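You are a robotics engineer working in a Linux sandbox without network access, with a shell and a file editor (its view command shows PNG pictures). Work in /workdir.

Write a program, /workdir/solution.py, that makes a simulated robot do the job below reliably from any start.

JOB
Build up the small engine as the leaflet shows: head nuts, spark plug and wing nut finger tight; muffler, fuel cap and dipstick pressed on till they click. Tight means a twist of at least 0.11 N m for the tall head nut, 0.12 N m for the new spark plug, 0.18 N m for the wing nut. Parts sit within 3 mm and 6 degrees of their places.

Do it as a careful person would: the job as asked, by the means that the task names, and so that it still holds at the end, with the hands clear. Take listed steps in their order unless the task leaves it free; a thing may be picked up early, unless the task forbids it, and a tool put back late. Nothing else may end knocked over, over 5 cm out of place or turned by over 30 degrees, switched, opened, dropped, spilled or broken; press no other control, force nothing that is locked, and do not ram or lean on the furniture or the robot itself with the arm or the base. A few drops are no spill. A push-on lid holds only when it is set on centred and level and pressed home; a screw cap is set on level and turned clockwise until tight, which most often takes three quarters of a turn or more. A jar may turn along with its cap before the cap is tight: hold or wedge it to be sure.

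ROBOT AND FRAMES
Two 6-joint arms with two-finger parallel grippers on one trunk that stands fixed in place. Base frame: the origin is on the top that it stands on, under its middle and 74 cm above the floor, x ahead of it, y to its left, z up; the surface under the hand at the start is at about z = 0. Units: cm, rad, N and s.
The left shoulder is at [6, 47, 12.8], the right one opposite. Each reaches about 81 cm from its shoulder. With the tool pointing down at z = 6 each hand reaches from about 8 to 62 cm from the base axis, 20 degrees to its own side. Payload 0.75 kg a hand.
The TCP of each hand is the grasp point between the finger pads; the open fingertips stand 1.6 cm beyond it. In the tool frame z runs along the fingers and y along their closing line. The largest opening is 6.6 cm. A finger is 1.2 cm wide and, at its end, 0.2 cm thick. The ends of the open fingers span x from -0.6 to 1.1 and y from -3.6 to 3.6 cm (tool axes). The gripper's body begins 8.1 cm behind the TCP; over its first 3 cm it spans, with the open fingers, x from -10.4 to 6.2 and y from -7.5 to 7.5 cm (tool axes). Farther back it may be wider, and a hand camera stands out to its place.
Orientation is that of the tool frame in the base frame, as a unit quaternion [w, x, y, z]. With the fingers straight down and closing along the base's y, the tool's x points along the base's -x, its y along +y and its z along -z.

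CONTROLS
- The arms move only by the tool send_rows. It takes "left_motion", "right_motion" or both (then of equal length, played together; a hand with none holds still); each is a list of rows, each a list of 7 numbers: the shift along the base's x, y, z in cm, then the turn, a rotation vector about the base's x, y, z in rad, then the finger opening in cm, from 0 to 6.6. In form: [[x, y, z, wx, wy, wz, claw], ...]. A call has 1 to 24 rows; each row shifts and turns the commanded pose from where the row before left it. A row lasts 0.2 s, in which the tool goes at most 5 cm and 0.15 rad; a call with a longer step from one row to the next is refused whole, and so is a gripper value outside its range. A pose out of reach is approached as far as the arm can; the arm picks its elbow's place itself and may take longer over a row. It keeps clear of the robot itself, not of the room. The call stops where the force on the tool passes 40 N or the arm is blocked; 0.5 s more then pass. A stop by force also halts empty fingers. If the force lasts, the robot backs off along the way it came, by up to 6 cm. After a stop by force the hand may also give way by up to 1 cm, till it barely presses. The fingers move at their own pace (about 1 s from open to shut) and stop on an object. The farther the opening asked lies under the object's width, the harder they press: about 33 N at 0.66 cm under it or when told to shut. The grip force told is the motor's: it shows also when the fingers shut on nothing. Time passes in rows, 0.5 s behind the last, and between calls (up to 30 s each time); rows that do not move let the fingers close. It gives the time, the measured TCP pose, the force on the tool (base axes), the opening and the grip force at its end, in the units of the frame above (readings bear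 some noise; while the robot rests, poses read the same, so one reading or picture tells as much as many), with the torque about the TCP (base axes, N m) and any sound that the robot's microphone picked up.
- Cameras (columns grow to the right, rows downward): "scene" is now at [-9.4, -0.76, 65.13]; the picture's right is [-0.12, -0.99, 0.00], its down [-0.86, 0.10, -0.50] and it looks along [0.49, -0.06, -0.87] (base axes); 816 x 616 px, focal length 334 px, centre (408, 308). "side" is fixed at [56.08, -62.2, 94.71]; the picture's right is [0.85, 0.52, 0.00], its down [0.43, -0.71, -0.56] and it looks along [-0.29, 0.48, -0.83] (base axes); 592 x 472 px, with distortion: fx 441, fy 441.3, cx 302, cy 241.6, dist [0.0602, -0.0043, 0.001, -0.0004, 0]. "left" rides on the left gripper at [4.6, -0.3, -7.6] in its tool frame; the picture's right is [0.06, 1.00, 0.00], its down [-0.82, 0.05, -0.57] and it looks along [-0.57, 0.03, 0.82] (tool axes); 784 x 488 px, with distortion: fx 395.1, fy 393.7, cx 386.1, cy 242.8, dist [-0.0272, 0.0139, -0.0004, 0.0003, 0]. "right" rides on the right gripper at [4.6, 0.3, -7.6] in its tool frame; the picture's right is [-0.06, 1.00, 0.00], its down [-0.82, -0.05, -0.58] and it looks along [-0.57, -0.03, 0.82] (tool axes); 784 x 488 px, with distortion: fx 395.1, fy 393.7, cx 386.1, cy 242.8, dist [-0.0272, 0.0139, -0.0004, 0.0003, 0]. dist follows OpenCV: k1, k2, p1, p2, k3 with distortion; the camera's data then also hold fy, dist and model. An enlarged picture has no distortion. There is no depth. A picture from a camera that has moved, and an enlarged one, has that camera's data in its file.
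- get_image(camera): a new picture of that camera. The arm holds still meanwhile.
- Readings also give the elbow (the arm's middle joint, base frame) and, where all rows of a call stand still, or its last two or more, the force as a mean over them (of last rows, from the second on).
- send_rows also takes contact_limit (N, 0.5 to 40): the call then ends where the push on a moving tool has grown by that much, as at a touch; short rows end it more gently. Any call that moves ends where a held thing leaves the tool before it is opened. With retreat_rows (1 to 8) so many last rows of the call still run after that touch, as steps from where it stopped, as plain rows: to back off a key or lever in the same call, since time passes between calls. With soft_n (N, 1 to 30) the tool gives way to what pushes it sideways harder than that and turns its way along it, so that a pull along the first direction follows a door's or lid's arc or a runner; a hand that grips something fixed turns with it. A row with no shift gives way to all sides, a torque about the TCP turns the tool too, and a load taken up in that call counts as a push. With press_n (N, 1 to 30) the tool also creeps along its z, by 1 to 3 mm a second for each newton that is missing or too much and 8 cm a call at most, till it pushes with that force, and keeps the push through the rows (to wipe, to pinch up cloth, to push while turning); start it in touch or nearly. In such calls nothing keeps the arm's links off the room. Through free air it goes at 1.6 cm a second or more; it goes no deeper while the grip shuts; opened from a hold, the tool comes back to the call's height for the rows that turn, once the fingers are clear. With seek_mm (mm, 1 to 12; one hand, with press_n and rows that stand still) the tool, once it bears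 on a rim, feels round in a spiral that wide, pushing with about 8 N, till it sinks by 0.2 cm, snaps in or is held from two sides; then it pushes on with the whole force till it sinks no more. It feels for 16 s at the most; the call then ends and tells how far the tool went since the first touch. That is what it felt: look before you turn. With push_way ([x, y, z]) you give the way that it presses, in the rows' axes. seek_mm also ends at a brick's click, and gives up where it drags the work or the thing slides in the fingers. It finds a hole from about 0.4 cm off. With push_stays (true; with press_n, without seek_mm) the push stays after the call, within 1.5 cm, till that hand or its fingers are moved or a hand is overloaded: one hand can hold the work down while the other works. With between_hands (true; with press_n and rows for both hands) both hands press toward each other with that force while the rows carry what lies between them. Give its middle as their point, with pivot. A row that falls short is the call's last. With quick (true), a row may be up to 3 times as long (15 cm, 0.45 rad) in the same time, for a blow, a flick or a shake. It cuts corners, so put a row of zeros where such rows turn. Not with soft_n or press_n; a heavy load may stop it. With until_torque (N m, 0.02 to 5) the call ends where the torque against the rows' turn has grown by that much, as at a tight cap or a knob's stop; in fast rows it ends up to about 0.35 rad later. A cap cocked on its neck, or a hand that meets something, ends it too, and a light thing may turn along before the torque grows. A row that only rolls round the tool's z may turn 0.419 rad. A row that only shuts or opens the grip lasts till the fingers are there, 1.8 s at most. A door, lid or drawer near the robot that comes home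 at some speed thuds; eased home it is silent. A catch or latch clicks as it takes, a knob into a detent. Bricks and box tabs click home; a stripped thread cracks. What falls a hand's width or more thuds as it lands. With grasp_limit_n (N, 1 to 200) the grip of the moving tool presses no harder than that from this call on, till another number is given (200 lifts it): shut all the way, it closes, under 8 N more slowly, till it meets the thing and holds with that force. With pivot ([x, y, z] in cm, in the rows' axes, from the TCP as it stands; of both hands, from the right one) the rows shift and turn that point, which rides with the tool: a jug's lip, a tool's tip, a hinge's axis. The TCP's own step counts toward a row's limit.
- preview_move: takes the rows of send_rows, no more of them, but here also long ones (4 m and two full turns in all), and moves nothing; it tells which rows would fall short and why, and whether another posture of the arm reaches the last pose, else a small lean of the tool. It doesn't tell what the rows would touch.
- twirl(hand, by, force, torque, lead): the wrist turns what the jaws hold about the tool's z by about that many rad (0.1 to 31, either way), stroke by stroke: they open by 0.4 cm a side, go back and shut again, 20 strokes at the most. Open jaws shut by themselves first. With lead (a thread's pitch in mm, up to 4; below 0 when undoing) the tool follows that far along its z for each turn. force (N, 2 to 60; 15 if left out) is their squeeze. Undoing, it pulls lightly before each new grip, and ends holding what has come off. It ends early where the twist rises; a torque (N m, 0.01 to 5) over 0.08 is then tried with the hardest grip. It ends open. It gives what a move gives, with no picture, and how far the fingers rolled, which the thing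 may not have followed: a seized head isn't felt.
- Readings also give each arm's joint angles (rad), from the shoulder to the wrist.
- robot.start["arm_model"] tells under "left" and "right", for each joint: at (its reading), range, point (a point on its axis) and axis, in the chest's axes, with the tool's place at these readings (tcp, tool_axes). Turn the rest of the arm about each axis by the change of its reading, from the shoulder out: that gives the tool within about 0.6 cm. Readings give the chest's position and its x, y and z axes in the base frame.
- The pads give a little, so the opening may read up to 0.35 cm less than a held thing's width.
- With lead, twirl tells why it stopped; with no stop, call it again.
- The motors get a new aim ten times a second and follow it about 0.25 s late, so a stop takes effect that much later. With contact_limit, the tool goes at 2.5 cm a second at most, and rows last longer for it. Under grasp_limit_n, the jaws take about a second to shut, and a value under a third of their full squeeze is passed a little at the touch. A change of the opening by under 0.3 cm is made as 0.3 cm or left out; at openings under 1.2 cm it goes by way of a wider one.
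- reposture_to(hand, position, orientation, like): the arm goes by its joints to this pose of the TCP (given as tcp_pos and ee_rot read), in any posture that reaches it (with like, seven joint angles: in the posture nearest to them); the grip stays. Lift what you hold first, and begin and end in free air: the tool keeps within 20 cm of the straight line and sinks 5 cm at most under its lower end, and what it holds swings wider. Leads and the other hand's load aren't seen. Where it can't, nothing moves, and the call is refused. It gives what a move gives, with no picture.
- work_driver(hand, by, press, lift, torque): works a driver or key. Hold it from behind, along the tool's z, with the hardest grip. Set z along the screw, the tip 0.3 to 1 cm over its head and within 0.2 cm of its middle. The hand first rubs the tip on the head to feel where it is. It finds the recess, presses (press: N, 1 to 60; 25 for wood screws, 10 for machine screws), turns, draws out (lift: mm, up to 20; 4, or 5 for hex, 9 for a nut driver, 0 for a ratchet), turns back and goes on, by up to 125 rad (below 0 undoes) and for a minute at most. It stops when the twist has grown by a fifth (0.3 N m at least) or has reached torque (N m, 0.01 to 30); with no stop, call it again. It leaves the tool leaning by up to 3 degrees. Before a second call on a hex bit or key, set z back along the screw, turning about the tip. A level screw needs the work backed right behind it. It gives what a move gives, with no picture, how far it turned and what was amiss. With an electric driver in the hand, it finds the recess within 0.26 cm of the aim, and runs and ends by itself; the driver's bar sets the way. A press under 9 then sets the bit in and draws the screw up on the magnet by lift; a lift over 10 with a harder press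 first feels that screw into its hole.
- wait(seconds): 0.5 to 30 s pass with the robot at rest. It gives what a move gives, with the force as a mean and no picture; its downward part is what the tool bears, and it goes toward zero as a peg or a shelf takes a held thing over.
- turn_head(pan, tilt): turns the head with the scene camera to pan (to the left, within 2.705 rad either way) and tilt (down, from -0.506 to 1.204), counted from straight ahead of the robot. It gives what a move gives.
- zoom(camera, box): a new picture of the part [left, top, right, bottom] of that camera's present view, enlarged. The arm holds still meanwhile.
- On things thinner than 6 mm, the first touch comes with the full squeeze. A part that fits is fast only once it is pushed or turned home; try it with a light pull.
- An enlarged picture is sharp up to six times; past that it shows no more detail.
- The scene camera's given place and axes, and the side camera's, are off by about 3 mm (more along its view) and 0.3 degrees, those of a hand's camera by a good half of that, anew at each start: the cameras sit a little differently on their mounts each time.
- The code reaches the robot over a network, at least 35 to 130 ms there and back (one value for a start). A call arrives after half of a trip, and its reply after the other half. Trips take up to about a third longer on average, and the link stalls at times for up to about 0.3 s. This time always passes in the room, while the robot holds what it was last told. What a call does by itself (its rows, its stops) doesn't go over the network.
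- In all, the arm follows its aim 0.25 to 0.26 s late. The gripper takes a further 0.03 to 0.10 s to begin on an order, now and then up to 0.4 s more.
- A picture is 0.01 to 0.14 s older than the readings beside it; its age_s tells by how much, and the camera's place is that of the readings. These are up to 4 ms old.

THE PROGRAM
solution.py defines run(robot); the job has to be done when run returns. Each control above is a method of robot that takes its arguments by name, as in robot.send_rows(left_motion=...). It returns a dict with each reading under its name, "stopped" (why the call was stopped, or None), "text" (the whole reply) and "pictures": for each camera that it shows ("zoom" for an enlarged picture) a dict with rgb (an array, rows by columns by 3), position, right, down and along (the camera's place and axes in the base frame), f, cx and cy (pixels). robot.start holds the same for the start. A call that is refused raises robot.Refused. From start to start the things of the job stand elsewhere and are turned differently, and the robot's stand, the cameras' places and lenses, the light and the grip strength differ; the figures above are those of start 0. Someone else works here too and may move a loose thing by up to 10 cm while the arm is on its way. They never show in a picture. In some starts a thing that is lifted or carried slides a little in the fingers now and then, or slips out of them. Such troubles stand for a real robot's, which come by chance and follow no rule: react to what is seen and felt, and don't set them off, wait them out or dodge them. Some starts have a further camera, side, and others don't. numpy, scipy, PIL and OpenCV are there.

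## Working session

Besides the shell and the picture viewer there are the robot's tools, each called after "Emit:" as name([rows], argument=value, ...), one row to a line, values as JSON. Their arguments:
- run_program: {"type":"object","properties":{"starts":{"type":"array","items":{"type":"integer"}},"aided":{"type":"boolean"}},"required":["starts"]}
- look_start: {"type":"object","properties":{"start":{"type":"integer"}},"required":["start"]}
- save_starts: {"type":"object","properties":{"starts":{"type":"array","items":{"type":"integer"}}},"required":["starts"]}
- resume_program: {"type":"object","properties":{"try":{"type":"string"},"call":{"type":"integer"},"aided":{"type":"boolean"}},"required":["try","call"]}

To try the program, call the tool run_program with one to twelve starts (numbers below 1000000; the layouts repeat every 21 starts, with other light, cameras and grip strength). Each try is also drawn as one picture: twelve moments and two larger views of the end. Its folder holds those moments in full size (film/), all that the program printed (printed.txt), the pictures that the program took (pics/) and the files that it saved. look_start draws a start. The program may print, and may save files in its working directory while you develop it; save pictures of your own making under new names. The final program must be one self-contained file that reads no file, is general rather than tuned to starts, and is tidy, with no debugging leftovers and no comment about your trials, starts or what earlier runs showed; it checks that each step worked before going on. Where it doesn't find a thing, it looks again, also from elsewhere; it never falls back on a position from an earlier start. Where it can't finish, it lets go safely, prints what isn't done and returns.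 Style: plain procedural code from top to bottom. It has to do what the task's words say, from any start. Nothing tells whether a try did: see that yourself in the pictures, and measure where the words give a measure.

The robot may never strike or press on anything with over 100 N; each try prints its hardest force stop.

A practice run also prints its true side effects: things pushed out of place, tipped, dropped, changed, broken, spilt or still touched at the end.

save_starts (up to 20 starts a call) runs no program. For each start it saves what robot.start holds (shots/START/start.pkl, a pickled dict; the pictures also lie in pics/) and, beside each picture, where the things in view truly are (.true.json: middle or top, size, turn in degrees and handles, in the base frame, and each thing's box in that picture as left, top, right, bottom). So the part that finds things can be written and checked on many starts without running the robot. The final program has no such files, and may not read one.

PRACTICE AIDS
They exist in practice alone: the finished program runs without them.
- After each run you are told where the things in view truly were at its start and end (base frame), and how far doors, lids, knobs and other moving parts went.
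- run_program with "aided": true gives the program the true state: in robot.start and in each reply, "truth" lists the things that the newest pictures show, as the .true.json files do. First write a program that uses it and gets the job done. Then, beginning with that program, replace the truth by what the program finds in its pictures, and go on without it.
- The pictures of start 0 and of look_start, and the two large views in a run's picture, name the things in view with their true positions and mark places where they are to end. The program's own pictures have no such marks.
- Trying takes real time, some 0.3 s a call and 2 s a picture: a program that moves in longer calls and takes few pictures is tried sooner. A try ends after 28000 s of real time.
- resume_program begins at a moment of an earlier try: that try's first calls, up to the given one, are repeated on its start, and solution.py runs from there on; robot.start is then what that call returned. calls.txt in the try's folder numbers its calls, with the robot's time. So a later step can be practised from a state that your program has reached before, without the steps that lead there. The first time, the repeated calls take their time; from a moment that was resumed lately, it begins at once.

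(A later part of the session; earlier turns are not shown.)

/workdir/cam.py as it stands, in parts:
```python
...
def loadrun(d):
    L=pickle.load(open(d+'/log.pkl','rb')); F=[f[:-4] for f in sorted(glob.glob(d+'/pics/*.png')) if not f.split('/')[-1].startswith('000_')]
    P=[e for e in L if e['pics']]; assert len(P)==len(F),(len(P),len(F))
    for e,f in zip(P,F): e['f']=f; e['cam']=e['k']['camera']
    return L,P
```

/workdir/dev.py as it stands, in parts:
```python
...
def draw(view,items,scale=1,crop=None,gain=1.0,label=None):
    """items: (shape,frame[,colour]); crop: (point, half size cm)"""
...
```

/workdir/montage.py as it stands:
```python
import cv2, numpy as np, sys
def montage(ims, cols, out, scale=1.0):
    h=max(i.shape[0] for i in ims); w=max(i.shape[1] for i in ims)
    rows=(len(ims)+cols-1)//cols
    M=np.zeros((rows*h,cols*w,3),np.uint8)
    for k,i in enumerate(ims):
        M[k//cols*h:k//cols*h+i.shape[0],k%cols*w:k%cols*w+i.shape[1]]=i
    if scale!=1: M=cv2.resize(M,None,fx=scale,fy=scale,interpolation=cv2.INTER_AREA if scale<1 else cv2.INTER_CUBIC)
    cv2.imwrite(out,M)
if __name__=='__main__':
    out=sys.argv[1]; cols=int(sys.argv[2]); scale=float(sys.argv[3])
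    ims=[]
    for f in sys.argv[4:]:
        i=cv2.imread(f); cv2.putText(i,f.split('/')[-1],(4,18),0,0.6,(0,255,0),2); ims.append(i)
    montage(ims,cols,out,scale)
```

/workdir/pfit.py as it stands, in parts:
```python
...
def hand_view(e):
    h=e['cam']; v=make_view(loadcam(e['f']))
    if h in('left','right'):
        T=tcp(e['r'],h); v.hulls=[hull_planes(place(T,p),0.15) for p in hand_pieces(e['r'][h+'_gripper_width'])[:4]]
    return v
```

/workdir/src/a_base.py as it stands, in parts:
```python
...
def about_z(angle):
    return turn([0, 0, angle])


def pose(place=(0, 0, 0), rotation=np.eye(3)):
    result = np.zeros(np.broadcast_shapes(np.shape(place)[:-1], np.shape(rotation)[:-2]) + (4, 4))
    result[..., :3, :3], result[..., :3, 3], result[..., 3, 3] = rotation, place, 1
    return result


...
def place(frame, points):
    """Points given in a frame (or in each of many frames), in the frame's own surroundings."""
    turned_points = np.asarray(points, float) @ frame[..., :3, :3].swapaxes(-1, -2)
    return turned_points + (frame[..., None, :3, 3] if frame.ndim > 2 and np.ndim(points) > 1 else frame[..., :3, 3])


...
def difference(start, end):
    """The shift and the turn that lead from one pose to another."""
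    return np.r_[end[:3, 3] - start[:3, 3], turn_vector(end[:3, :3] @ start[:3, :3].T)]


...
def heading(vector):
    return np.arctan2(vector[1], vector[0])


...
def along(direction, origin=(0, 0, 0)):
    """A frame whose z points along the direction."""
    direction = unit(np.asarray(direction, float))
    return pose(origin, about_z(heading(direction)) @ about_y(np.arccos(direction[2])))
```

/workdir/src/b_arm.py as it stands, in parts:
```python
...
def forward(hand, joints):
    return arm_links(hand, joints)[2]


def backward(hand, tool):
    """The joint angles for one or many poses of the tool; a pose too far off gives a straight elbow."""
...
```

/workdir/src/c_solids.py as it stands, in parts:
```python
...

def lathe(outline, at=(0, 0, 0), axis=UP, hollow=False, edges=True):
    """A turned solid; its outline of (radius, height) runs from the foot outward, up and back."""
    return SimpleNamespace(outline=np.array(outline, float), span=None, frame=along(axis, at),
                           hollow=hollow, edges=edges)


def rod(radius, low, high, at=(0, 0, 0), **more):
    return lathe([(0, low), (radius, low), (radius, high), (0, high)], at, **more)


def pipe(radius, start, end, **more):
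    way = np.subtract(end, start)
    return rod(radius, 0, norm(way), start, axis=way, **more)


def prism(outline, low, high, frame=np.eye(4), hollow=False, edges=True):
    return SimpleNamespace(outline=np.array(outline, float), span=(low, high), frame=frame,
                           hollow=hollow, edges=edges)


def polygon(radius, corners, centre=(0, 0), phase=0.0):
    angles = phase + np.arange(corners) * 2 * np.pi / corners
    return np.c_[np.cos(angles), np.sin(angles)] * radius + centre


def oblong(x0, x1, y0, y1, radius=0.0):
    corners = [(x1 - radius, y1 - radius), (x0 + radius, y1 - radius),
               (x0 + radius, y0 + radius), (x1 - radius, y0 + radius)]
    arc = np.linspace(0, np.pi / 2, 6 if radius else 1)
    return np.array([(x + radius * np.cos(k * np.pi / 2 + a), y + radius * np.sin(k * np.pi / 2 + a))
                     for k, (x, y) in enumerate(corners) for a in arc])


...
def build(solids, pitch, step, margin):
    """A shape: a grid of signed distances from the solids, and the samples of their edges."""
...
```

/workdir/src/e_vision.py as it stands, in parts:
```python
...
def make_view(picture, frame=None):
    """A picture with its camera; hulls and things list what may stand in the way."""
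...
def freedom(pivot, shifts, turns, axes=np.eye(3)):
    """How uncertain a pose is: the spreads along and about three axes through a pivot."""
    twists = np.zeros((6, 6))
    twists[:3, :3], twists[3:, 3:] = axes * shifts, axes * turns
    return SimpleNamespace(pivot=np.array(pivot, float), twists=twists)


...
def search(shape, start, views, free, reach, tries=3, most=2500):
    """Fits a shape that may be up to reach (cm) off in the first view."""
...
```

```bash
cd /workdir; cat > an3.py <<'EOF'
from dev import *
np.set_printoptions(precision=0,suppress=True,linewidth=200)
for run in ('008_start0','008_start3'):
    L=pickle.load(open(f'runs/{run}/log.pkl','rb')); R=[e for e in L if e[0][:4]=='ramp']
    for b in range(3):
        B=R[b*40:b*40+40]; r=np.array([(e[2]-backward(e[1],e[3]))*1e3 for e in B]); print(run,b,B[0][2].round(1).tolist())
        for j in range(6): print(j,' '.join(f'{v:3.0f}'+(' |' if k%10==9 else '') for k,v in enumerate(r[:,j])))
EOF
python an3.py
```

```text
008_start0 0 [1.0, 0.4, 0.9, 0.0, 1.7, 0.0]
0   4   6   3   6   7   4   6   6   5   4 |  -0  -4  -8  -4  -3  -6  -4  -6  -6  -5 |  -1   3   5   4   6   4   6   4   6   4 |  -0  -3  -6  -3  -4  -2  -2  -6  -4  -4 |
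1  -8 -10 -15 -19 -22 -27 -32 -28 -32 -33 | -23 -20 -17 -11 -11  -6  -5   0  -2  -4 |  -9 -13 -17 -21 -24 -29 -33 -27 -30 -28 | -25 -19 -15 -10 -12  -8  -5 -11  -7  -4 |
2 -19 -23 -24 -24 -24 -14 -11 -16 -11  -4 |  -6  -2   2  -8  -2  -4 -10 -14 -13  -8 | -12 -16 -16 -18 -20 -12 -13 -18 -21 -18 | -11 -13  -8  -9  -2  -2  -4  -3  -9  -8 |
3   4   3   5   1  -1   3   2   4   3   5 |   1  -4   0  -5  -4   4   0  -1   2  -4 |   1   3   3   4   2   6   4   7   4   6 |   2  -3  -1  -2  -1  -2  -4  -0  -5  -4 |
4  -2   8   2   5   5  -5  -7   2  -4  -3 |   0   1  -5   3  -6  -2   4   8   6   5 |   3   1   1   2   2  -4  -6   4   1   0 |   2  -0   1  -1  -8  -3   0  -3   4   5 |
5  -5   0   1   3   2   4   3   3   3   2 |  -4  -5  -6  -3  -1  -4  -6  -5  -4  -1 |   3   5   3  -0   2   7   4   1   5   1 |  -3  -6  -6  -2  -2   1  -3  -3  -2  -0 |
008_start0 1 [0.4, -0.5, 2.3, 0.0, 1.4, 0.1]
0  -1   3   6   5   1  -1   2   5   7   5 |   2  -0  -2  -5  -4   1  -4  -1  -3   0 |   3   6   7   2   6   3   4   4  -2   3 |  -1  -0  -0   2  -2  -4  -4  -3  -4  -2 |
1 -13 -10 -12  -8 -11 -12 -10 -14 -11 -12 |  -7  -1   1   1  -1  -0  -4  -0   1   4 |  -2  -5  -8 -12  -8  -9  -7  -8 -12  -8 |  -4   0  -2   0  -0   2  -2   3  -2   0 |
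2  -8 -13 -16 -20 -18 -20 -20 -19 -19 -18 | -15 -12  -8  -5  -3  -2  -1  -2  -2  -4 |  -8 -12 -15 -17 -18 -19 -18 -20 -20 -21 | -16 -12  -8  -5  -4  -3  -1  -5  -1  -2 |
3   5   3   3   5   8   8   4   3  -1   3 |  -2  -6  -2  -4  -1  -6  -1  -6   0  -4 |   1   2   2   5   1   5  -0   4   8   4 |   0  -3  -4  -7   1  -4   1  -3  -0  -4 |
4   0   2   2   2   2   3   6   2   3  -0 |  -1  -2   0   2  -2  -1  -3  -1  -0   0 |   2   0   1   1   4   2   2   3   2   4 |  -1  -2  -3  -2   0  -0  -1   0  -2   0 |
5  -0   5   7   8   5   1   4   7   9   6 |   3   1  -0  -3  -1   4  -0   0  -1   2 |   5   8  10   3   8   8   8   6   2   5 |   2   2   4   6   2   0  -1   0   0  -0 |
008_start0 2 [-1.0, -0.0, 1.6, 0.0, 0.9, -0.0]
0   2   2   5   6   8   5   2   5   5   7 |   2  -2  -6  -6  -2  -5  -6  -5  -3  -5 |  -1   4   4   5   3   5   7   4   5   5 |   0  -0  -3  -7  -3  -1  -5  -5  -2  -6 |
1 -11 -15 -18 -24 -25 -24 -22 -23 -25 -25 | -19 -14 -11  -7  -4  -3  -1  -3  -4  -7 | -11 -15 -19 -22 -26 -24 -22 -23 -24 -22 | -17 -14 -10  -6  -4  -4  -2  -4  -3  -3 |
2 -21 -18 -18 -16 -19 -19 -19 -22 -18 -20 | -16 -13  -9  -5  -6 -10  -9  -6 -11  -7 | -12 -14 -18 -19 -15 -18 -21 -21 -18 -22 | -18 -12  -9  -5  -3  -7  -6  -4  -8  -6 |
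3   4   9   5  -3  -4   2   3   3   1  -0 |  -3   1   1  -0  -8   1   1  -5  -8  -1 |   0  -4   3   4   9   1  -1   3   0   1 |   0  -9 -11  12  -3  -4  -0  -3  -5   7 |
4  -1  -2  -3  -7  -4  -3  -4   1  -4   0 |   2  -2  -5  -2  -1  -1  -1  -1   0  -7 |  -2  -4  -3  -0  -8  -1   3   2  -4   1 |   2  -6  -7  -3  -3  -3  -5  -8  -2  -2 |
5   2  -1  -0   1   6   3  -1   2  -0   4 |  -0  -6 -10  -7   4  -0  -9  -3   2  -1 |   3   9   4   3  -4   1   5  -1   1   5 |  -0   4   2  -8  -4   2   1  -1   2  -5 |
008_start3 0 [1.0, 0.4, 0.9, 0.0, 1.7, 0.0]
0   6   4   4   8   4   2   5   3   4   6 |   3  -3  -5  -6  -4  -3  -5  -4  -4  -3 |   1   5   4   7   6   4   8   6   6   4 |   1  -2  -6  -7  -7  -6  -5  -3  -8  -5 |
1 -15 -18 -22 -26 -28 -31 -32 -31 -31 -33 | -28 -23 -18 -14 -10  -8  -7  -4  -3  -8 | -13 -17 -19 -24 -27 -31 -30 -32 -32 -36 | -30 -25 -20 -19 -16 -13 -13 -10  -5  -4 |
2  -9  -8 -12 -14 -16 -11  -8  -9 -15 -15 | -12 -13 -11 -11 -15  -9  -7 -11 -14 -12 | -15 -13 -21 -18 -16 -19 -18  -1  -7  -3 |  -4  -2  -0  -2  -6  -8  -7 -11 -10 -14 |
3   3   2   4  -1   2   5   1   5   2   3 |  -3  -3  -4  -2  -5  -7  -3  -4  -6  -4 |   2   2   6  -1   2   7  -1   2  -2   4 |   1  -2  -3  -1   2  -1  -5  -5   4  -1 |
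4  -7  -5  -5  -2  -1  -5  -7  -2   0  -2 |   2   4  -1   5   8  -4  -2   2   4  -3 |   1   3   4   4  -0   2   1 -12  -5 -11 |  -1  -5  -5  -4  -0   1  -6   2   1   8 |
5  -4   1   3   4  -0   5   6   2   2   4 |   0  -4  -6  -4   0  -3  -3  -2  -6  -2 |   3   6   3   4   4   7   6   3   4   4 |   2  -2  -4  -3  -4  -7  -5   1  -6  -6 |
008_start3 1 [0.4, -0.5, 2.3, 0.0, 1.4, 0.1]
0  -2   4   6   2   4   2   8   2   8  -2 |  -5  -7  -2  -1  -8  -5  -8  -6  -6  -5 |  -2   3   8   7   6   1   3   3   1  -4 |  -5  -2  -1  -3  -3  -3  -0  -2   2  -1 |
1 -13  -8 -10 -10 -12 -12 -14 -13 -13 -13 | -10  -5  -2  -0  -3   1   1   1  -1   2 |  -2  -7 -11 -10  -8  -7 -11  -9  -9 -12 |  -9  -4  -3  -2   1  -1   3  -4 -10  -6 |
2  -8 -13 -17 -19 -15 -18 -17 -16 -15 -17 | -12  -8  -4  -3  -2  -5  -3  -3  -1  -1 |  -5 -10 -12 -15 -16 -19 -16 -18 -20 -16 | -11  -8  -2  -2  -3  -1  -4  -1  -2   0 |
3   3  -0   5   5   3   2   0   4   0   6 |   2  -1  -2  -5  -2  -6  -1  -3  -2  -6 |  -2  -1  -4  -1  -0   3  -1   2   5   4 |  -2  -5  -7  -2  -5  -4  -1  -2  -2  -4 |
4   3   4   0   3  -1   0   1   3   0   3 |  -2  -3  -1  -2  -4   1  -2   1  -3  -1 |  -3  -4  -6  -1  -1   2  -1   2   5   1 |  -0   1  -2  -0  -0  -4  -1  -1  -1  -2 |
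5   3   6   5   2   4   2   8   2   7  -3 |  -5  -7  -2   1  -7  -2  -7  -3  -4  -3 |  -4   2   8   5   5  -0   3   1  -0  -5 |  -6  -3  -0  -4  -4  -5  -1  -1   3  -2 |
008_start3 2 [-1.0, -0.0, 1.6, 0.0, 0.9, -0.0]
0   6   5   4   2   3   6   2   6   4  -1 |  -5  -7  -7  -1  -5  -6  -7  -3  -4  -6 |   1   4   5   3   4   2   6   5   2   0 |  -2  -6  -5  -7  -4  -4  -2  -6  -7  -3 |
1 -17 -19 -24 -26 -25 -25 -22 -25 -22 -26 | -21 -17 -13 -10  -6  -7  -6  -9  -7  -5 |  -9 -13 -17 -22 -25 -25 -30 -27 -25 -22 | -19 -13 -11  -5  -4  -7  -4  -2  -5  -6 |
2  -9 -16 -13 -17 -15 -18 -21 -15 -17 -15 | -10  -5  -2  -0  -6  -2  -4  -4  -2  -5 | -11 -14 -16 -11 -16 -17 -10 -16 -18 -18 | -12 -11  -4  -6  -3  -1  -5 -10  -5  -5 |
3  -0   4   2   8   0   2   8  -1   1   9 |   1  -2   5  -5   1   0   5  -5   3   2 |   5   7  -0   3   1   7  -1  -2   4  12 |   1  -0  -1  -2  -3  -5  -7   3   6   3 |
4  -9   1  -2   0  -5  -2  -0  -6  -2  -3 |  -1  -9  -8  -7  -1  -5  -1  -5  -8  -3 |  -2   1  -2  -6  -1   2  -9  -2  -2  -3 |  -8  -1  -2   0  -5  -8  -6   1  -4  -3 |
5   7   5   0  -0   3   6  -4   3  -0  -2 |  -6  -4  -8   5  -2  -5  -7   2  -1 -10 |  -2  -4   0  -1   1  -4   1   5  -3  -7 |  -5  -6  -3  -3  -0  -1   6  -3  -8  -4 |
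```

```bash
cd /workdir; cat > an3.py <<'EOF'
from dev import *
np.set_printoptions(precision=1,suppress=True,linewidth=200)
for run,b in (('008_start3',1),('008_start0',0)):
    L=pickle.load(open(f'runs/{run}/log.pkl','rb')); R=[e for e in L if e[0][:4]=='ramp']
    B=R[b*40:b*40+40]
    for e in B[:30]:
        qj=np.delete(e[7],2); d=difference(e[3],forward(e[1],e[2]))
        print(f'{e[4]:.1f}',(e[2]-backward(e[1],e[3]))*1e3,(e[2]-qj)*1e3,d[:3]*10,d[3:]*1e3)
EOF
python an3.py
```

```text
53.0 [ -2.2 -13.2  -8.2   3.1   3.3   3.3] [ -1.  -13.5  -7.8   2.    2.9   5. ] [0.9 0.5 5.1] [  9.1 -15.9  -6.1]
53.8 [  3.7  -8.1 -12.7  -0.1   4.3   6.4] [  3.   -8.5 -11.8   1.    2.9   5. ] [1.8 1.5 5.4] [  5.7 -15.5  -2.6]
54.6 [  6.4  -9.9 -16.9   4.6   0.    5. ] [  5.  -10.5 -15.8   5.   -1.1   6. ] [3.  3.5 7. ] [ 13.7 -23.4   0.6]
55.3 [  2.5  -9.7 -19.    5.4   2.7   1.6] [  2.   -9.5 -19.8   6.    2.9   1. ] [3.1 2.9 7.6] [ 14.3 -22.3  -0.1]
56.1 [  4.3 -12.  -15.4   3.4  -1.3   4.5] [  5.  -11.5 -14.8   3.   -0.1   5. ] [2.9 2.8 7. ] [ 13.5 -25.4  -0.8]
56.9 [  2.4 -11.6 -18.1   1.9   0.3   1.5] [  3.  -12.5 -16.8   1.   -2.1   4. ] [3.4 2.3 7.7] [ 12.5 -26.5   0.6]
57.7 [  7.7 -14.3 -16.9   0.4   1.2   7.7] [  6.  -12.5 -17.8   2.    0.9   8. ] [2.5 2.7 7.9] [ 11.5 -27.5   0. ]
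58.4 [  2.1 -12.7 -15.9   4.4   3.1   1.9] [  3.  -11.5 -16.8   4.    2.9   5. ] [2.  2.2 7.3] [ 13.6 -22.   -0.3]
59.2 [  8.  -13.  -14.8   0.5   0.    6.8] [  7.  -15.5 -13.8   1.   -2.1   7. ] [2.1 2.7 7.1] [ 10.9 -25.2   1.1]
60.0 [ -1.7 -13.2 -16.9   5.6   2.8  -3.1] [ -1.  -14.5 -15.8   5.    0.9  -1. ] [2.4 1.8 7.8] [ 15.6 -23.3   0.8]
60.8 [ -5.1 -10.1 -11.7   1.6  -1.7  -4.6] [ -5.  -10.5 -11.8   1.   -2.1  -5. ] [2.8 0.4 5.6] [ 10.4 -21.2  -0.8]
61.5 [-7.3 -5.1 -7.7 -1.5 -2.8 -6.9] [-8.  -6.5 -7.8 -3.  -4.1 -6. ] [ 2.7 -0.8  3.3] [  4.5 -15.3  -0.3]
62.3 [-1.8 -1.8 -3.6 -2.2 -1.2 -1.8] [-3.  -2.5 -3.8 -2.  -3.1 -3. ] [ 1.3 -0.4  1.4] [ 0.3 -7.   0.3]
63.1 [-1.3 -0.3 -3.2 -4.9 -1.6  0.5] [-3.   0.5 -2.8 -4.  -2.1 -2. ] [ 1.5 -0.7  1. ] [-2.6 -6.5 -1.2]
63.9 [-8.1 -2.8 -1.7 -2.3 -4.1 -7.2] [-7.  -2.5 -0.8 -3.  -6.1 -6. ] [ 1.9 -1.5  1.1] [ 1.  -9.1 -0.6]
64.7 [-5.1  1.4 -5.3 -6.   1.  -2.1] [-5.   1.5 -3.8 -7.  -1.1 -1. ] [ 1.9 -1.6  1.3] [-4.5 -4.9 -2. ]
65.4 [-8.2  0.7 -3.4 -1.  -2.3 -6.8] [-7.   1.5 -3.8 -2.  -1.1 -5. ] [ 2.  -1.2  0.9] [ 0.9 -5.1 -1.3]
66.2 [-6.4  0.7 -2.8 -3.1  0.6 -3.3] [-6.   0.5 -2.8 -4.  -0.1 -4. ] [ 1.3 -1.5  0.7] [-2.3 -2.5 -2.6]
67.0 [-6.3 -1.  -1.  -2.4 -2.7 -4.1] [-6.  -0.5 -0.8 -1.  -4.1 -6. ] [ 1.3 -1.4  0.5] [-0.6 -5.2 -1.8]
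67.8 [-5.5  1.6 -1.5 -6.4 -0.9 -3.2] [-7.   1.5  0.2 -5.  -3.1 -5. ] [ 1.4 -2.   0.1] [-5.6 -2.9 -1. ]
69.0 [-1.8 -2.5 -5.1 -1.7 -3.4 -3.6] [-3.  -2.5 -5.8 -1.  -2.1 -1. ] [2. 0. 2.] [  2.3 -10.9   2.1]
70.1 [  3.3  -6.6 -10.1  -0.9  -3.8   2.1] [ 3.  -6.5 -7.8 -1.  -5.1  3. ] [2.8 1.6 4.3] [  6.3 -19.5   1.3]
71.4 [  7.8 -11.  -11.8  -4.2  -6.2   8. ] [  7.  -10.5 -11.8  -4.   -7.1   7. ] [3.4 2.1 5.7] [  6.4 -28.6   0.5]
72.6 [  6.6 -10.5 -15.2  -1.   -1.1   4.9] [  8.  -11.5 -14.8  -0.   -3.1   6. ] [3.  2.4 6.6] [  8.7 -25.2   1.8]
73.8 [  6.4  -8.  -16.5  -0.1  -1.4   5.2] [  6.   -8.5 -16.8   1.   -2.1   7. ] [3.4 2.7 6.5] [  9.3 -24.1   1.2]
74.9 [  0.8  -7.3 -18.5   3.3   2.4  -0.4] [  2.   -6.5 -16.8   1.   -0.1   4. ] [3.3 2.2 7. ] [ 11.6 -20.6   0.7]
76.1 [  3.1 -10.5 -15.8  -1.1  -1.2   3.2] [  2.  -10.5 -15.8  -0.   -1.1   2. ] [3.3 1.7 6.8] [  9.2 -25.9   0. ]
77.3 [  2.9  -9.2 -18.3   2.4   2.4   1. ] [  5.  -11.5 -17.8   2.    0.9   3. ] [2.9 2.3 7.3] [ 11.6 -22.3   1.6]
78.5 [  1.5  -9.4 -19.8   5.4   4.6  -0.4] [  3.  -10.5 -18.8   5.    3.9   3. ] [2.7 2.6 7.9] [ 14.3 -20.7   1.2]
79.7 [ -3.8 -12.2 -16.    3.7   1.4  -5. ] [ -3.  -14.5 -15.8   3.   -1.1  -3. ] [2.8 1.1 7.3] [ 13.6 -23.6   0.7]
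9.0 [  4.2  -8.4 -18.6   3.8  -1.8  -5. ] [  3.2  -7.7 -19.6   3.5  -4.   -3.3] [-1.6  2.8  9.8] [ 26.3 -12.2  10.1]
9.8 [  6.   -9.6 -23.2   2.8   7.6   0.3] [  6.2 -11.7 -19.6   2.5   4.    0.7] [-2.9  1.8 11.7] [ 23.1 -10.7   6.5]
10.6 [  3.  -15.1 -24.2   4.8   2.    1.3] [  3.2 -15.7 -22.6   6.5   1.    2.7] [-1.8  1.6 14.6] [ 34.4 -14.9   2.9]
11.4 [  5.9 -19.  -24.3   0.9   4.5   2.6] [  5.2 -19.7 -22.6   3.5   3.    1.7] [-2.9  1.  16.5] [ 34.  -18.8   3.6]
12.1 [  6.6 -22.5 -23.8  -1.1   4.9   2. ] [  6.2 -23.7 -21.6   0.5   2.    1.7] [-3.2  0.3 18. ] [ 35.3 -21.7   4.4]
12.9 [  4.  -27.1 -13.7   3.2  -4.5   3.7] [  4.2 -27.7 -13.6   2.5  -6.    5.7] [-2.9  0.  17.2] [ 40.9 -19.7   1.2]
13.7 [  6.4 -32.  -11.5   1.8  -7.1   3. ] [  7.2 -31.7 -13.6   1.5  -6.    4.7] [-3.9  0.  18.9] [ 44.8 -23.4   3.8]
14.4 [  6.4 -27.6 -16.5   4.5   2.2   2.6] [  5.2 -28.7 -14.6   5.5  -0.    1.7] [-4.7 -0.5 18.1] [ 38.5 -16.7   5.2]
15.2 [  5.5 -32.5 -10.7   3.1  -3.7   2.9] [  6.2 -32.7 -11.6   2.5  -5.    3.7] [-4.3 -1.1 18.8] [ 42.5 -20.1   3.4]
16.0 [  3.8 -33.1  -3.8   5.   -2.9   2.1] [  5.2 -32.7  -2.6   4.5  -4.    2.7] [-4.4 -2.3 16.9] [ 37.2 -15.    3.1]
16.8 [ -0.5 -22.7  -6.2   0.9   0.4  -3.7] [ -0.8 -23.7  -4.6   0.5  -1.   -1.3] [-1.4 -2.6 12.7] [ 25.2 -13.6   3.5]
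17.5 [ -4.  -19.8  -2.5  -3.9   0.5  -4.7] [ -2.8 -19.7  -1.6  -3.5  -0.   -5.3] [ 1.  -3.8 10.1] [ 17.  -14.5  -0.6]
18.3 [ -7.7 -16.7   1.6   0.   -5.2  -6.4] [ -6.8 -15.7   0.4  -0.5  -4.   -4.3] [ 2.4 -3.2  7.6] [ 17.5 -10.7  -1.4]
19.1 [ -3.6 -11.   -8.3  -4.7   2.6  -3.2] [ -3.8 -11.7  -6.6  -2.5   1.   -3.3] [ 1.7 -2.4  7.7] [ 12.1 -12.6  -1.8]
19.9 [ -3.5 -11.5  -2.5  -4.4  -6.3  -1.1] [-2.8 -9.7 -3.6 -5.5 -5.  -0.3] [ 2.1 -1.4  6.4] [ 15.4 -13.9  -3.7]
20.6 [-6.5 -6.2 -3.6  3.8 -2.2 -4. ] [-4.8 -7.7  0.4  3.5 -6.  -2.3] [ 2.  -1.2  4.1] [12.  -3.2 -1.5]
21.4 [ -4.4  -5.  -10.2   0.2   4.4  -6.2] [ -3.8  -3.7 -11.6  -0.5   4.   -6.3] [ 1.6 -1.4  5.4] [ 9.  -5.9  1.8]
22.2 [ -5.8   0.1 -14.3  -1.4   8.2  -5.2] [ -5.8  -0.7 -12.6  -1.5   7.   -5.3] [ 2.7 -1.5  4.3] [ 4.3 -4.8 -0.9]
22.9 [ -5.6  -2.  -13.4   1.8   6.5  -3.5] [ -4.8  -3.7 -10.6  -0.5   3.   -2.3] [ 2.  -1.1  5. ] [ 8.4 -3.4 -1.6]
23.7 [-4.5 -4.1 -7.6 -3.7  4.9 -1. ] [-3.8 -3.7 -8.6 -4.5  6.  -0.3] [ 2.2 -2.   4.2] [ 3.8 -6.7 -4.5]
24.9 [ -0.6  -9.2 -12.1   0.7   3.4   3. ] [  0.2  -9.7 -12.6  -0.5   3.    3.7] [-0.1 -0.4  8.1] [15.8 -8.4 -3.4]
26.2 [  3.4 -12.5 -16.4   3.5   0.9   5. ] [  2.2 -13.7 -14.6   3.5  -1.    5.7] [-1.9  1.3 11.1] [ 26.  -11.1  -0.7]
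27.4 [  4.9 -17.1 -16.1   3.3   1.4   2.9] [  5.2 -17.7 -15.6   4.5   1.    4.7] [-2.9  0.9 13.1] [ 29.  -13.3   2.9]
28.6 [  4.  -21.5 -18.4   3.9   1.8  -0.4] [  3.2 -21.7 -19.6   4.5   1.    1.7] [-2.9  0.4 15.9] [ 34.7 -16.1   5.5]
29.8 [  6.2 -23.7 -19.5   1.7   2.5   2.1] [  6.2 -25.7 -16.6   1.5  -0.    3.7] [-3.6  0.3 17.3] [ 36.1 -19.    4.6]
30.9 [  3.8 -28.5 -12.2   5.9  -4.    6.8] [  4.2 -29.7 -11.6   5.5  -5.    7.7] [-3.5 -0.2 17.4] [ 41.7 -16.8  -1.4]
32.1 [  5.6 -33.2 -12.9   3.5  -5.6   4.3] [  5.2 -33.7 -13.6   2.5  -6.    4.7] [-4.  -0.3 19.9] [ 46.6 -22.3   2.2]
33.3 [  4.4 -26.8 -18.4   7.5   4.1   1.3] [  4.2 -28.7 -15.6   6.5   2.    1.7] [-4.4 -0.7 18.3] [ 39.3 -14.    5.4]
34.4 [  5.8 -29.5 -21.4   3.7   1.2   5.3] [  6.2 -30.7 -18.6   3.5  -3.    5.7] [-4.2 -0.4 20.6] [ 45.2 -20.8   1.7]
35.6 [  3.5 -27.5 -18.2   6.4   0.4   0.7] [  3.2 -29.7 -15.6   7.5  -1.    0.7] [-3.7 -0.7 18.6] [ 42.5 -16.6   4.8]
```

```bash
cd /workdir
python - <<'EOF'
import cv2,glob
from montage import montage
montage([cv2.imread(glob.glob(f'shots/{k}/pics/*scene.png')[0])[40:480,20:800] for k in (1,2,4,5,6,8,9,11,13,14,16,18)],3,'v/a.png',.82)
EOF
python - <<'EOF'
import json,glob,numpy as np
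from collections import defaultdict
D=defaultdict(list)
for k in range(20):
    seen={}
    for f in glob.glob(f'/workdir/shots/{k}/pics/*.true.json'):
        for t in json.load(open(f))['things']: seen[(t['name'],tuple(t['centre']))]=t
    for (n,c),t in seen.items(): D[n].append((min(np.hypot(c[0]-6,c[1]-47),np.hypot(c[0]-6,c[1]+47)),c[0],c[1],k))
for n,v in D.items():
    v.sort(); print(n,len(v),'near',[tuple(np.round(a,0).astype(int).tolist()) for a in v[:2]],'far',[tuple(np.round(a,0).astype(int).tolist()) for a in v[-3:]])
EOF
```

```text
intake valve 20 near [(16, 19, -38, 1), (16, 19, -38, 10)] far [(50, 42, -12, 17), (54, 46, 10, 16), (61, 52, 7, 3)]
exhaust valve 20 near [(15, 6, -32, 2), (19, 16, -31, 7)] far [(58, 47, -5, 0), (60, 49, -5, 8), (64, 53, 4, 16)]
dowel sleeve 38 near [(13, 4, 34, 12), (15, 7, 32, 18)] far [(57, 41, 1, 12), (59, 52, 10, 4), (61, 57, 13, 0)]
copper head gasket 20 near [(30, 33, 35, 19), (34, 36, 32, 4)] far [(55, 53, 19, 9), (55, 52, 16, 14), (56, 53, 18, 10)]
cylinder head 20 near [(19, 11, 28, 10), (20, 20, 33, 5)] far [(39, 45, 52, 4), (57, 50, 10, 17), (64, 53, 4, 2)]
air cleaner pan 20 near [(19, 20, -35, 11), (20, 26, -42, 17)] far [(62, 53, 8, 7), (63, 49, -1, 5), (65, 51, 0, 6)]
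pleated element 20 near [(17, 19, -57, 8), (21, 27, -45, 14)] far [(58, 45, -4, 17), (64, 52, -2, 7), (65, 53, -2, 3)]
air cleaner lid 20 near [(15, 18, -37, 16), (19, 8, -28, 12)] far [(34, 20, -16, 4), (38, 32, -19, 17), (54, 39, -4, 19)]
tank strainer 20 near [(15, 11, 33, 17), (15, 15, 35, 4)] far [(53, 49, 17, 1), (56, 60, 29, 8), (68, 63, 9, 5)]
tall head nut 79 near [(13, 16, -39, 3), (15, 12, -33, 8)] far [(61, 47, -2, 4), (64, 49, 0, 15), (64, 52, -2, 17)]
new spark plug 20 near [(33, 38, -38, 5), (36, 35, -26, 7)] far [(46, 46, -24, 4), (47, 45, -22, 2), (47, 46, -21, 13)]
wing nut 20 near [(12, 6, -35, 18), (19, 18, -33, 3)] far [(43, 22, -7, 14), (43, 10, -4, 19), (46, 34, -10, 11)]
muffler 3 near [(41, 46, 41, 2), (44, 50, 42, 16)] far [(41, 46, 41, 2), (44, 50, 42, 16), (53, 55, 26, 1)]
```

View /workdir/v/a.png

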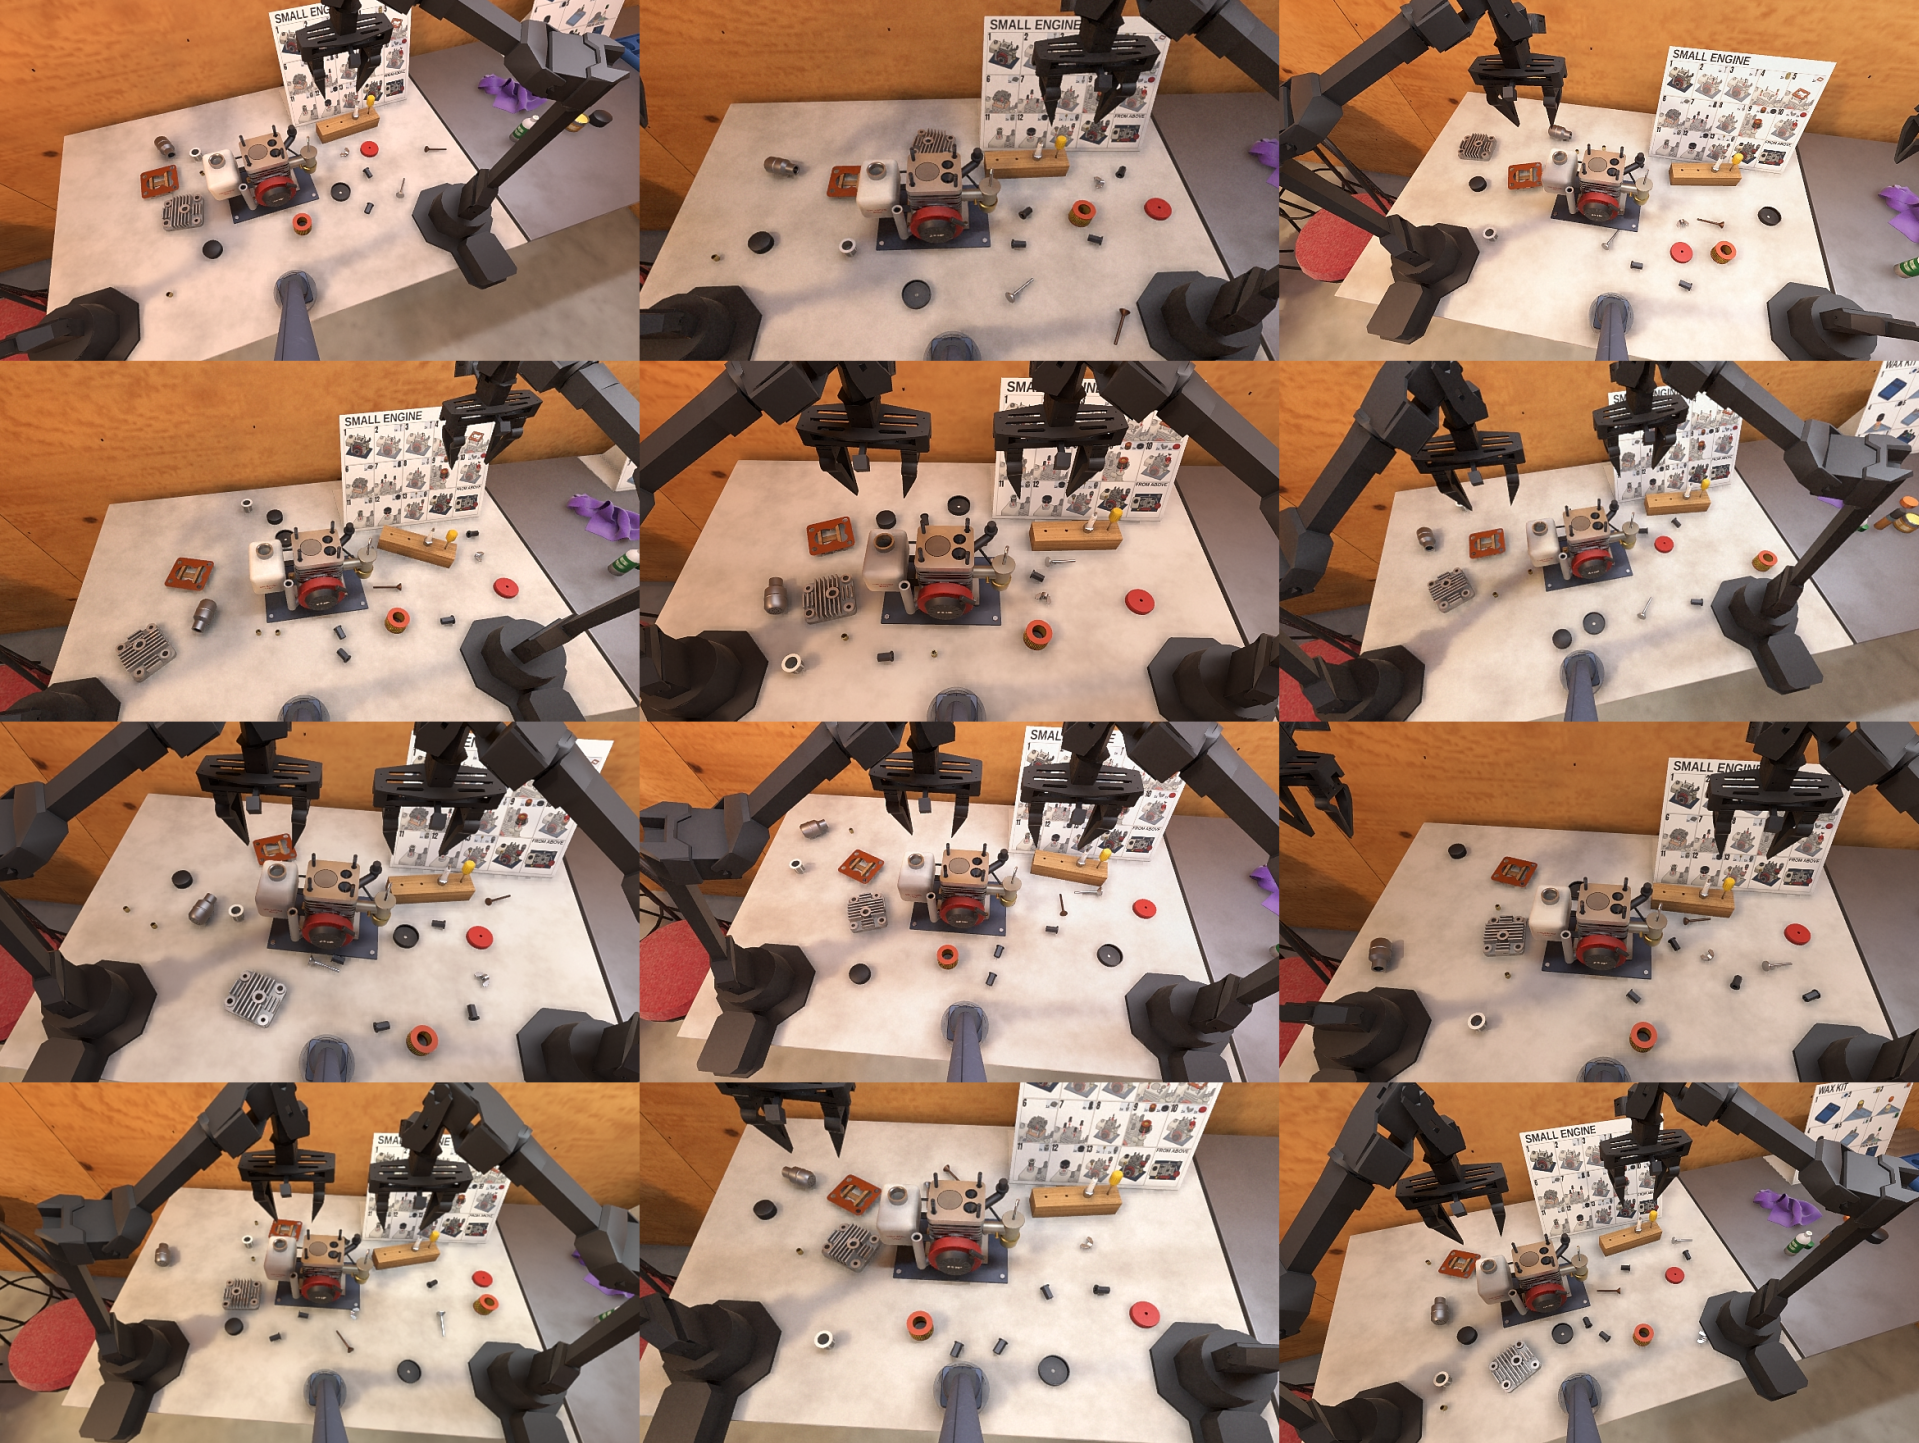

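```bash
cd /workdir; cat > src/f_things.py <<'EOF'


# ---------------------------------------------------------------- the engine (origin under its deck)

DECK = 15.9
STUDS = [(-3.0, 4.0), (3.6, -4.0), (3.0, 4.0), (-3.6, -4.0)]
SEATS = {'intake valve': (-1.6, -2.6, 1.34), 'exhaust valve': (1.6, -2.6, 1.14)}
NECK, OIL_TUBE, CARBURETTOR, SPIGOT = (1.2, 11.2), (-6.8, 7.0), (-3.0, -10.5), (6.6, -8.8)


def ring(radius, height, at):
    """Only a circular edge."""
    return lathe([(radius, height - 0.1), (radius + 0.02, height - 0.1), (radius, height)], at)


def engine_solids():
    solids = [prism(oblong(-8.5, 8.5, -11.5, 13.5), 0, 0.4),
              prism(oblong(-5.0, 5.0, -6.5, 6.5, 1.0), 0.3, 9.0, edges=False),
              prism(oblong(-4.6, 4.6, -5.1, 5.1, 1.0), 8.5, DECK - 0.5, edges=False),
              prism(oblong(-4.7, 4.7, -5.2, 5.2, 1.0), DECK - 0.6, DECK),
              rod(2.34, DECK - 0.15, DECK + 1, (0, 1.3), hollow=True, edges=False),
              rod(2.32, DECK - 1, DECK, (0, 1.3))]
    solids += [prism(polygon(0.58, 6, (x, y)), 0.3, 0.96) for x in (-7.2, 7.2) for y in (-10.2, 12.2)]
    for x, y, radius in SEATS.values():
        solids += [lathe([(0, 9), (0.33, 9), (0.33, DECK - 1.2), (radius, DECK - 0.2), (radius, 17), (0, 17)],
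                         (x, y), hollow=True, edges=False), ring(radius, DECK, (x, y))]
    for stud in STUDS[:2]:
        solids += [rod(0.6, DECK - 0.7, 17, stud, hollow=True, edges=False), ring(0.6, DECK, stud)]
    solids += [lathe([(0, 15), (0.38, 15), (0.38, 19.0), (0.29, 19.13), (0, 19.13)], stud) for stud in STUDS]
    return solids + [
        prism(oblong(-4.9, 4.9, 7.7, 14.7, 1.0), 7.5, 14.3, edges=False),
        rod(1.54, 10, 15, NECK, hollow=True, edges=False),
        lathe([(1.54, 13.8), (1.84, 13.8), (1.84, 15.6), (1.54, 15.6)], NECK),
        lathe([(0.6, 4), (0.98, 4), (0.98, 13.4), (0.6, 13.4)], OIL_TUBE),
        lathe([(0, 8.5), (1.7, 8.5), (2.0, 10.35), (1.6, 10.65), (1.6, 14.7), (2.02, 14.7), (2.02, 14.9),
               (0.28, 14.9), (0.28, 20.0), (0.18, 20.1), (0, 20.1)], CARBURETTOR),
        pipe(1.2, (*CARBURETTOR, 12.5), (-3, -4, 12.5), edges=False),
        lathe([(0, 12.4), (1.34, 12.4), (1.34, 12.7), (0.86, 12.7), (0.86, 14.3), (0.76, 14.4), (0, 14.4)], SPIGOT),
        pipe(0.85, (*SPIGOT, 12.5), (*SPIGOT, 11), edges=False),
        pipe(0.85, (*SPIGOT, 11), (2.5, -4.5, 11.5), edges=False),
        pipe(5.4, (-7.05, 0, 6.3), (-4.85, 0, 6.3)),
        pipe(4.0, (-8.7, 0, 6.3), (-7, 0, 6.3), edges=False),
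        pipe(0.6, (-8.5, -1.8, 11.2), (-8.5, -5.2, 9.6), edges=False),
        pipe(1.0, (4, 0, 6.3), (9, 0, 6.3), edges=False)]
EOF
python - <<'EOF'
s=open('/workdir/src/c_solids.py').read()
s=s.replace("def lathe(outline, at=(0, 0, 0), axis","def lathe(outline, at=(0, 0), axis").replace("frame=along(axis, at),","frame=along(axis, (*at, 0)[:3]),").replace("def rod(radius, low, high, at=(0, 0, 0), **more)","def rod(radius, low, high, at=(0, 0), **more)")
open('/workdir/src/c_solids.py','w').write(s)
EOF
cat > t_eng.py <<'EOF'
from dev import *
t=time.time(); sh=build(engine_solids(),.3,.15,.5); print(time.time()-t)
ims=[]
for k in range(20):
    st=pickle.load(open(f'shots/{k}/start.pkl','rb')); v=make_view(st['pictures']['scene']); t=time.time()
    R=[]
    for yaw in np.arange(-24,25,8)*DEG:
        E=pose((32,2,0),about_z(yaw)); R.append(search(sh,E,[v],freedom(place(E,[0,0,10]),[5,5,.2],[.003,.003,.1]),12,tries=1,most=1200))
    r=max(R,key=lambda r:r.score); print(k,r.frame[:3,3],round(heading(r.frame[:3,0])/DEG,1),np.round([x.score for x in R],2),round(time.time()-t,2))
    if k in (0,5,11): ims.append(draw(make_view(st['pictures']['side']),[(sh,r.frame)],crop=(place(r.frame,[0,0,8]),18,600)))
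montage(ims,3,'v/a.png')
EOF
python t_eng.py
```

```text
0.2196643352508545
0 [32.371  3.061  0.153] -0.1 [0.17 0.21 0.64 0.64 0.3  0.27 0.16] 0.36
1 [32.015 -2.525 -0.123] -0.3 [0.19 0.2  0.63 0.63 0.33 0.19 0.15] 0.36
2 [31.867  2.935 -0.07 ] -0.1 [0.2  0.21 0.62 0.62 0.31 0.21 0.19] 0.35
3 [31.792  2.114  0.235] -0.4 [0.18 0.2  0.58 0.58 0.28 0.2  0.16] 0.31
4 [32.473  7.331  0.074] -0.1 [0.17 0.2  0.63 0.64 0.56 0.21 0.16] 0.36
5 [32.193 -7.3    0.348] -0.0 [0.17 0.22 0.24 0.62 0.28 0.21 0.16] 0.36
6 [26.745  2.873  0.256] -0.1 [0.15 0.19 0.26 0.68 0.27 0.17 0.2 ] 0.37
7 [31.724  2.998  0.34 ] 0.2 [0.13 0.19 0.54 0.58 0.24 0.2  0.17] 0.35
8 [31.24  -7.381  0.233] -0.4 [0.19 0.2  0.43 0.61 0.27 0.21 0.18] 0.36
9 [31.539  2.624  0.041] -0.2 [0.17 0.18 0.62 0.62 0.3  0.21 0.15] 0.37
10 [31.383 -7.698 -0.064] -0.2 [0.09 0.19 0.3  0.63 0.26 0.19 0.14] 0.36
11 [32.165  2.147  0.364] -0.3 [0.19 0.2  0.64 0.63 0.29 0.23 0.19] 0.37
12 [27.546  2.589  0.567] 0.2 [0.19 0.21 0.43 0.64 0.35 0.24 0.16] 0.37
13 [31.903  2.617  0.028] -0.1 [0.18 0.19 0.65 0.66 0.42 0.2  0.18] 0.35
14 [32.036  2.247  0.076] -0.3 [0.2  0.21 0.56 0.56 0.27 0.21 0.16] 0.35
15 [32.122 -2.566 -0.288] 0.1 [0.19 0.2  0.61 0.61 0.41 0.2  0.21] 0.37
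16 [32.031  2.435  0.225] -0.4 [0.19 0.19 0.63 0.63 0.27 0.19 0.18] 0.36
17 [31.885  2.461  0.354] -0.4 [0.18 0.22 0.53 0.52 0.24 0.21 0.2 ] 0.32
18 [31.932  2.024 -0.085] -0.0 [0.19 0.22 0.66 0.66 0.52 0.22 0.17] 0.32
19 [26.927  7.757  0.039] 0.5 [0.16 0.21 0.52 0.65 0.5  0.19 0.14] 0.34
```

```bash
cd /workdir
cat > t_eng2.py <<'EOF'
from pfit import *
S=engine_solids()
for s in S: s.edges=not s.hollow
sh=build(S,.3,.15,.5)
L,Pc=loadrun('runs/005_start0'); Q,O=pickle.load(open('eng.pkl','rb')); O=dict(O); V=[hand_view(e) for e in Pc]
idx=[0,5]+list(range(8,len(Pc),2))
montage([draw(V[i],[(sh,O[k])],gain=1.3) for k,i in ((0,1),(0,2),(0,3),(1,5),(1,6),(1,7),(4,idx[4]),(11,idx[11]),(19,idx[19]))],3,'v/a.png',.8)
EOF
python t_eng2.py
```

```text
(no output)
```

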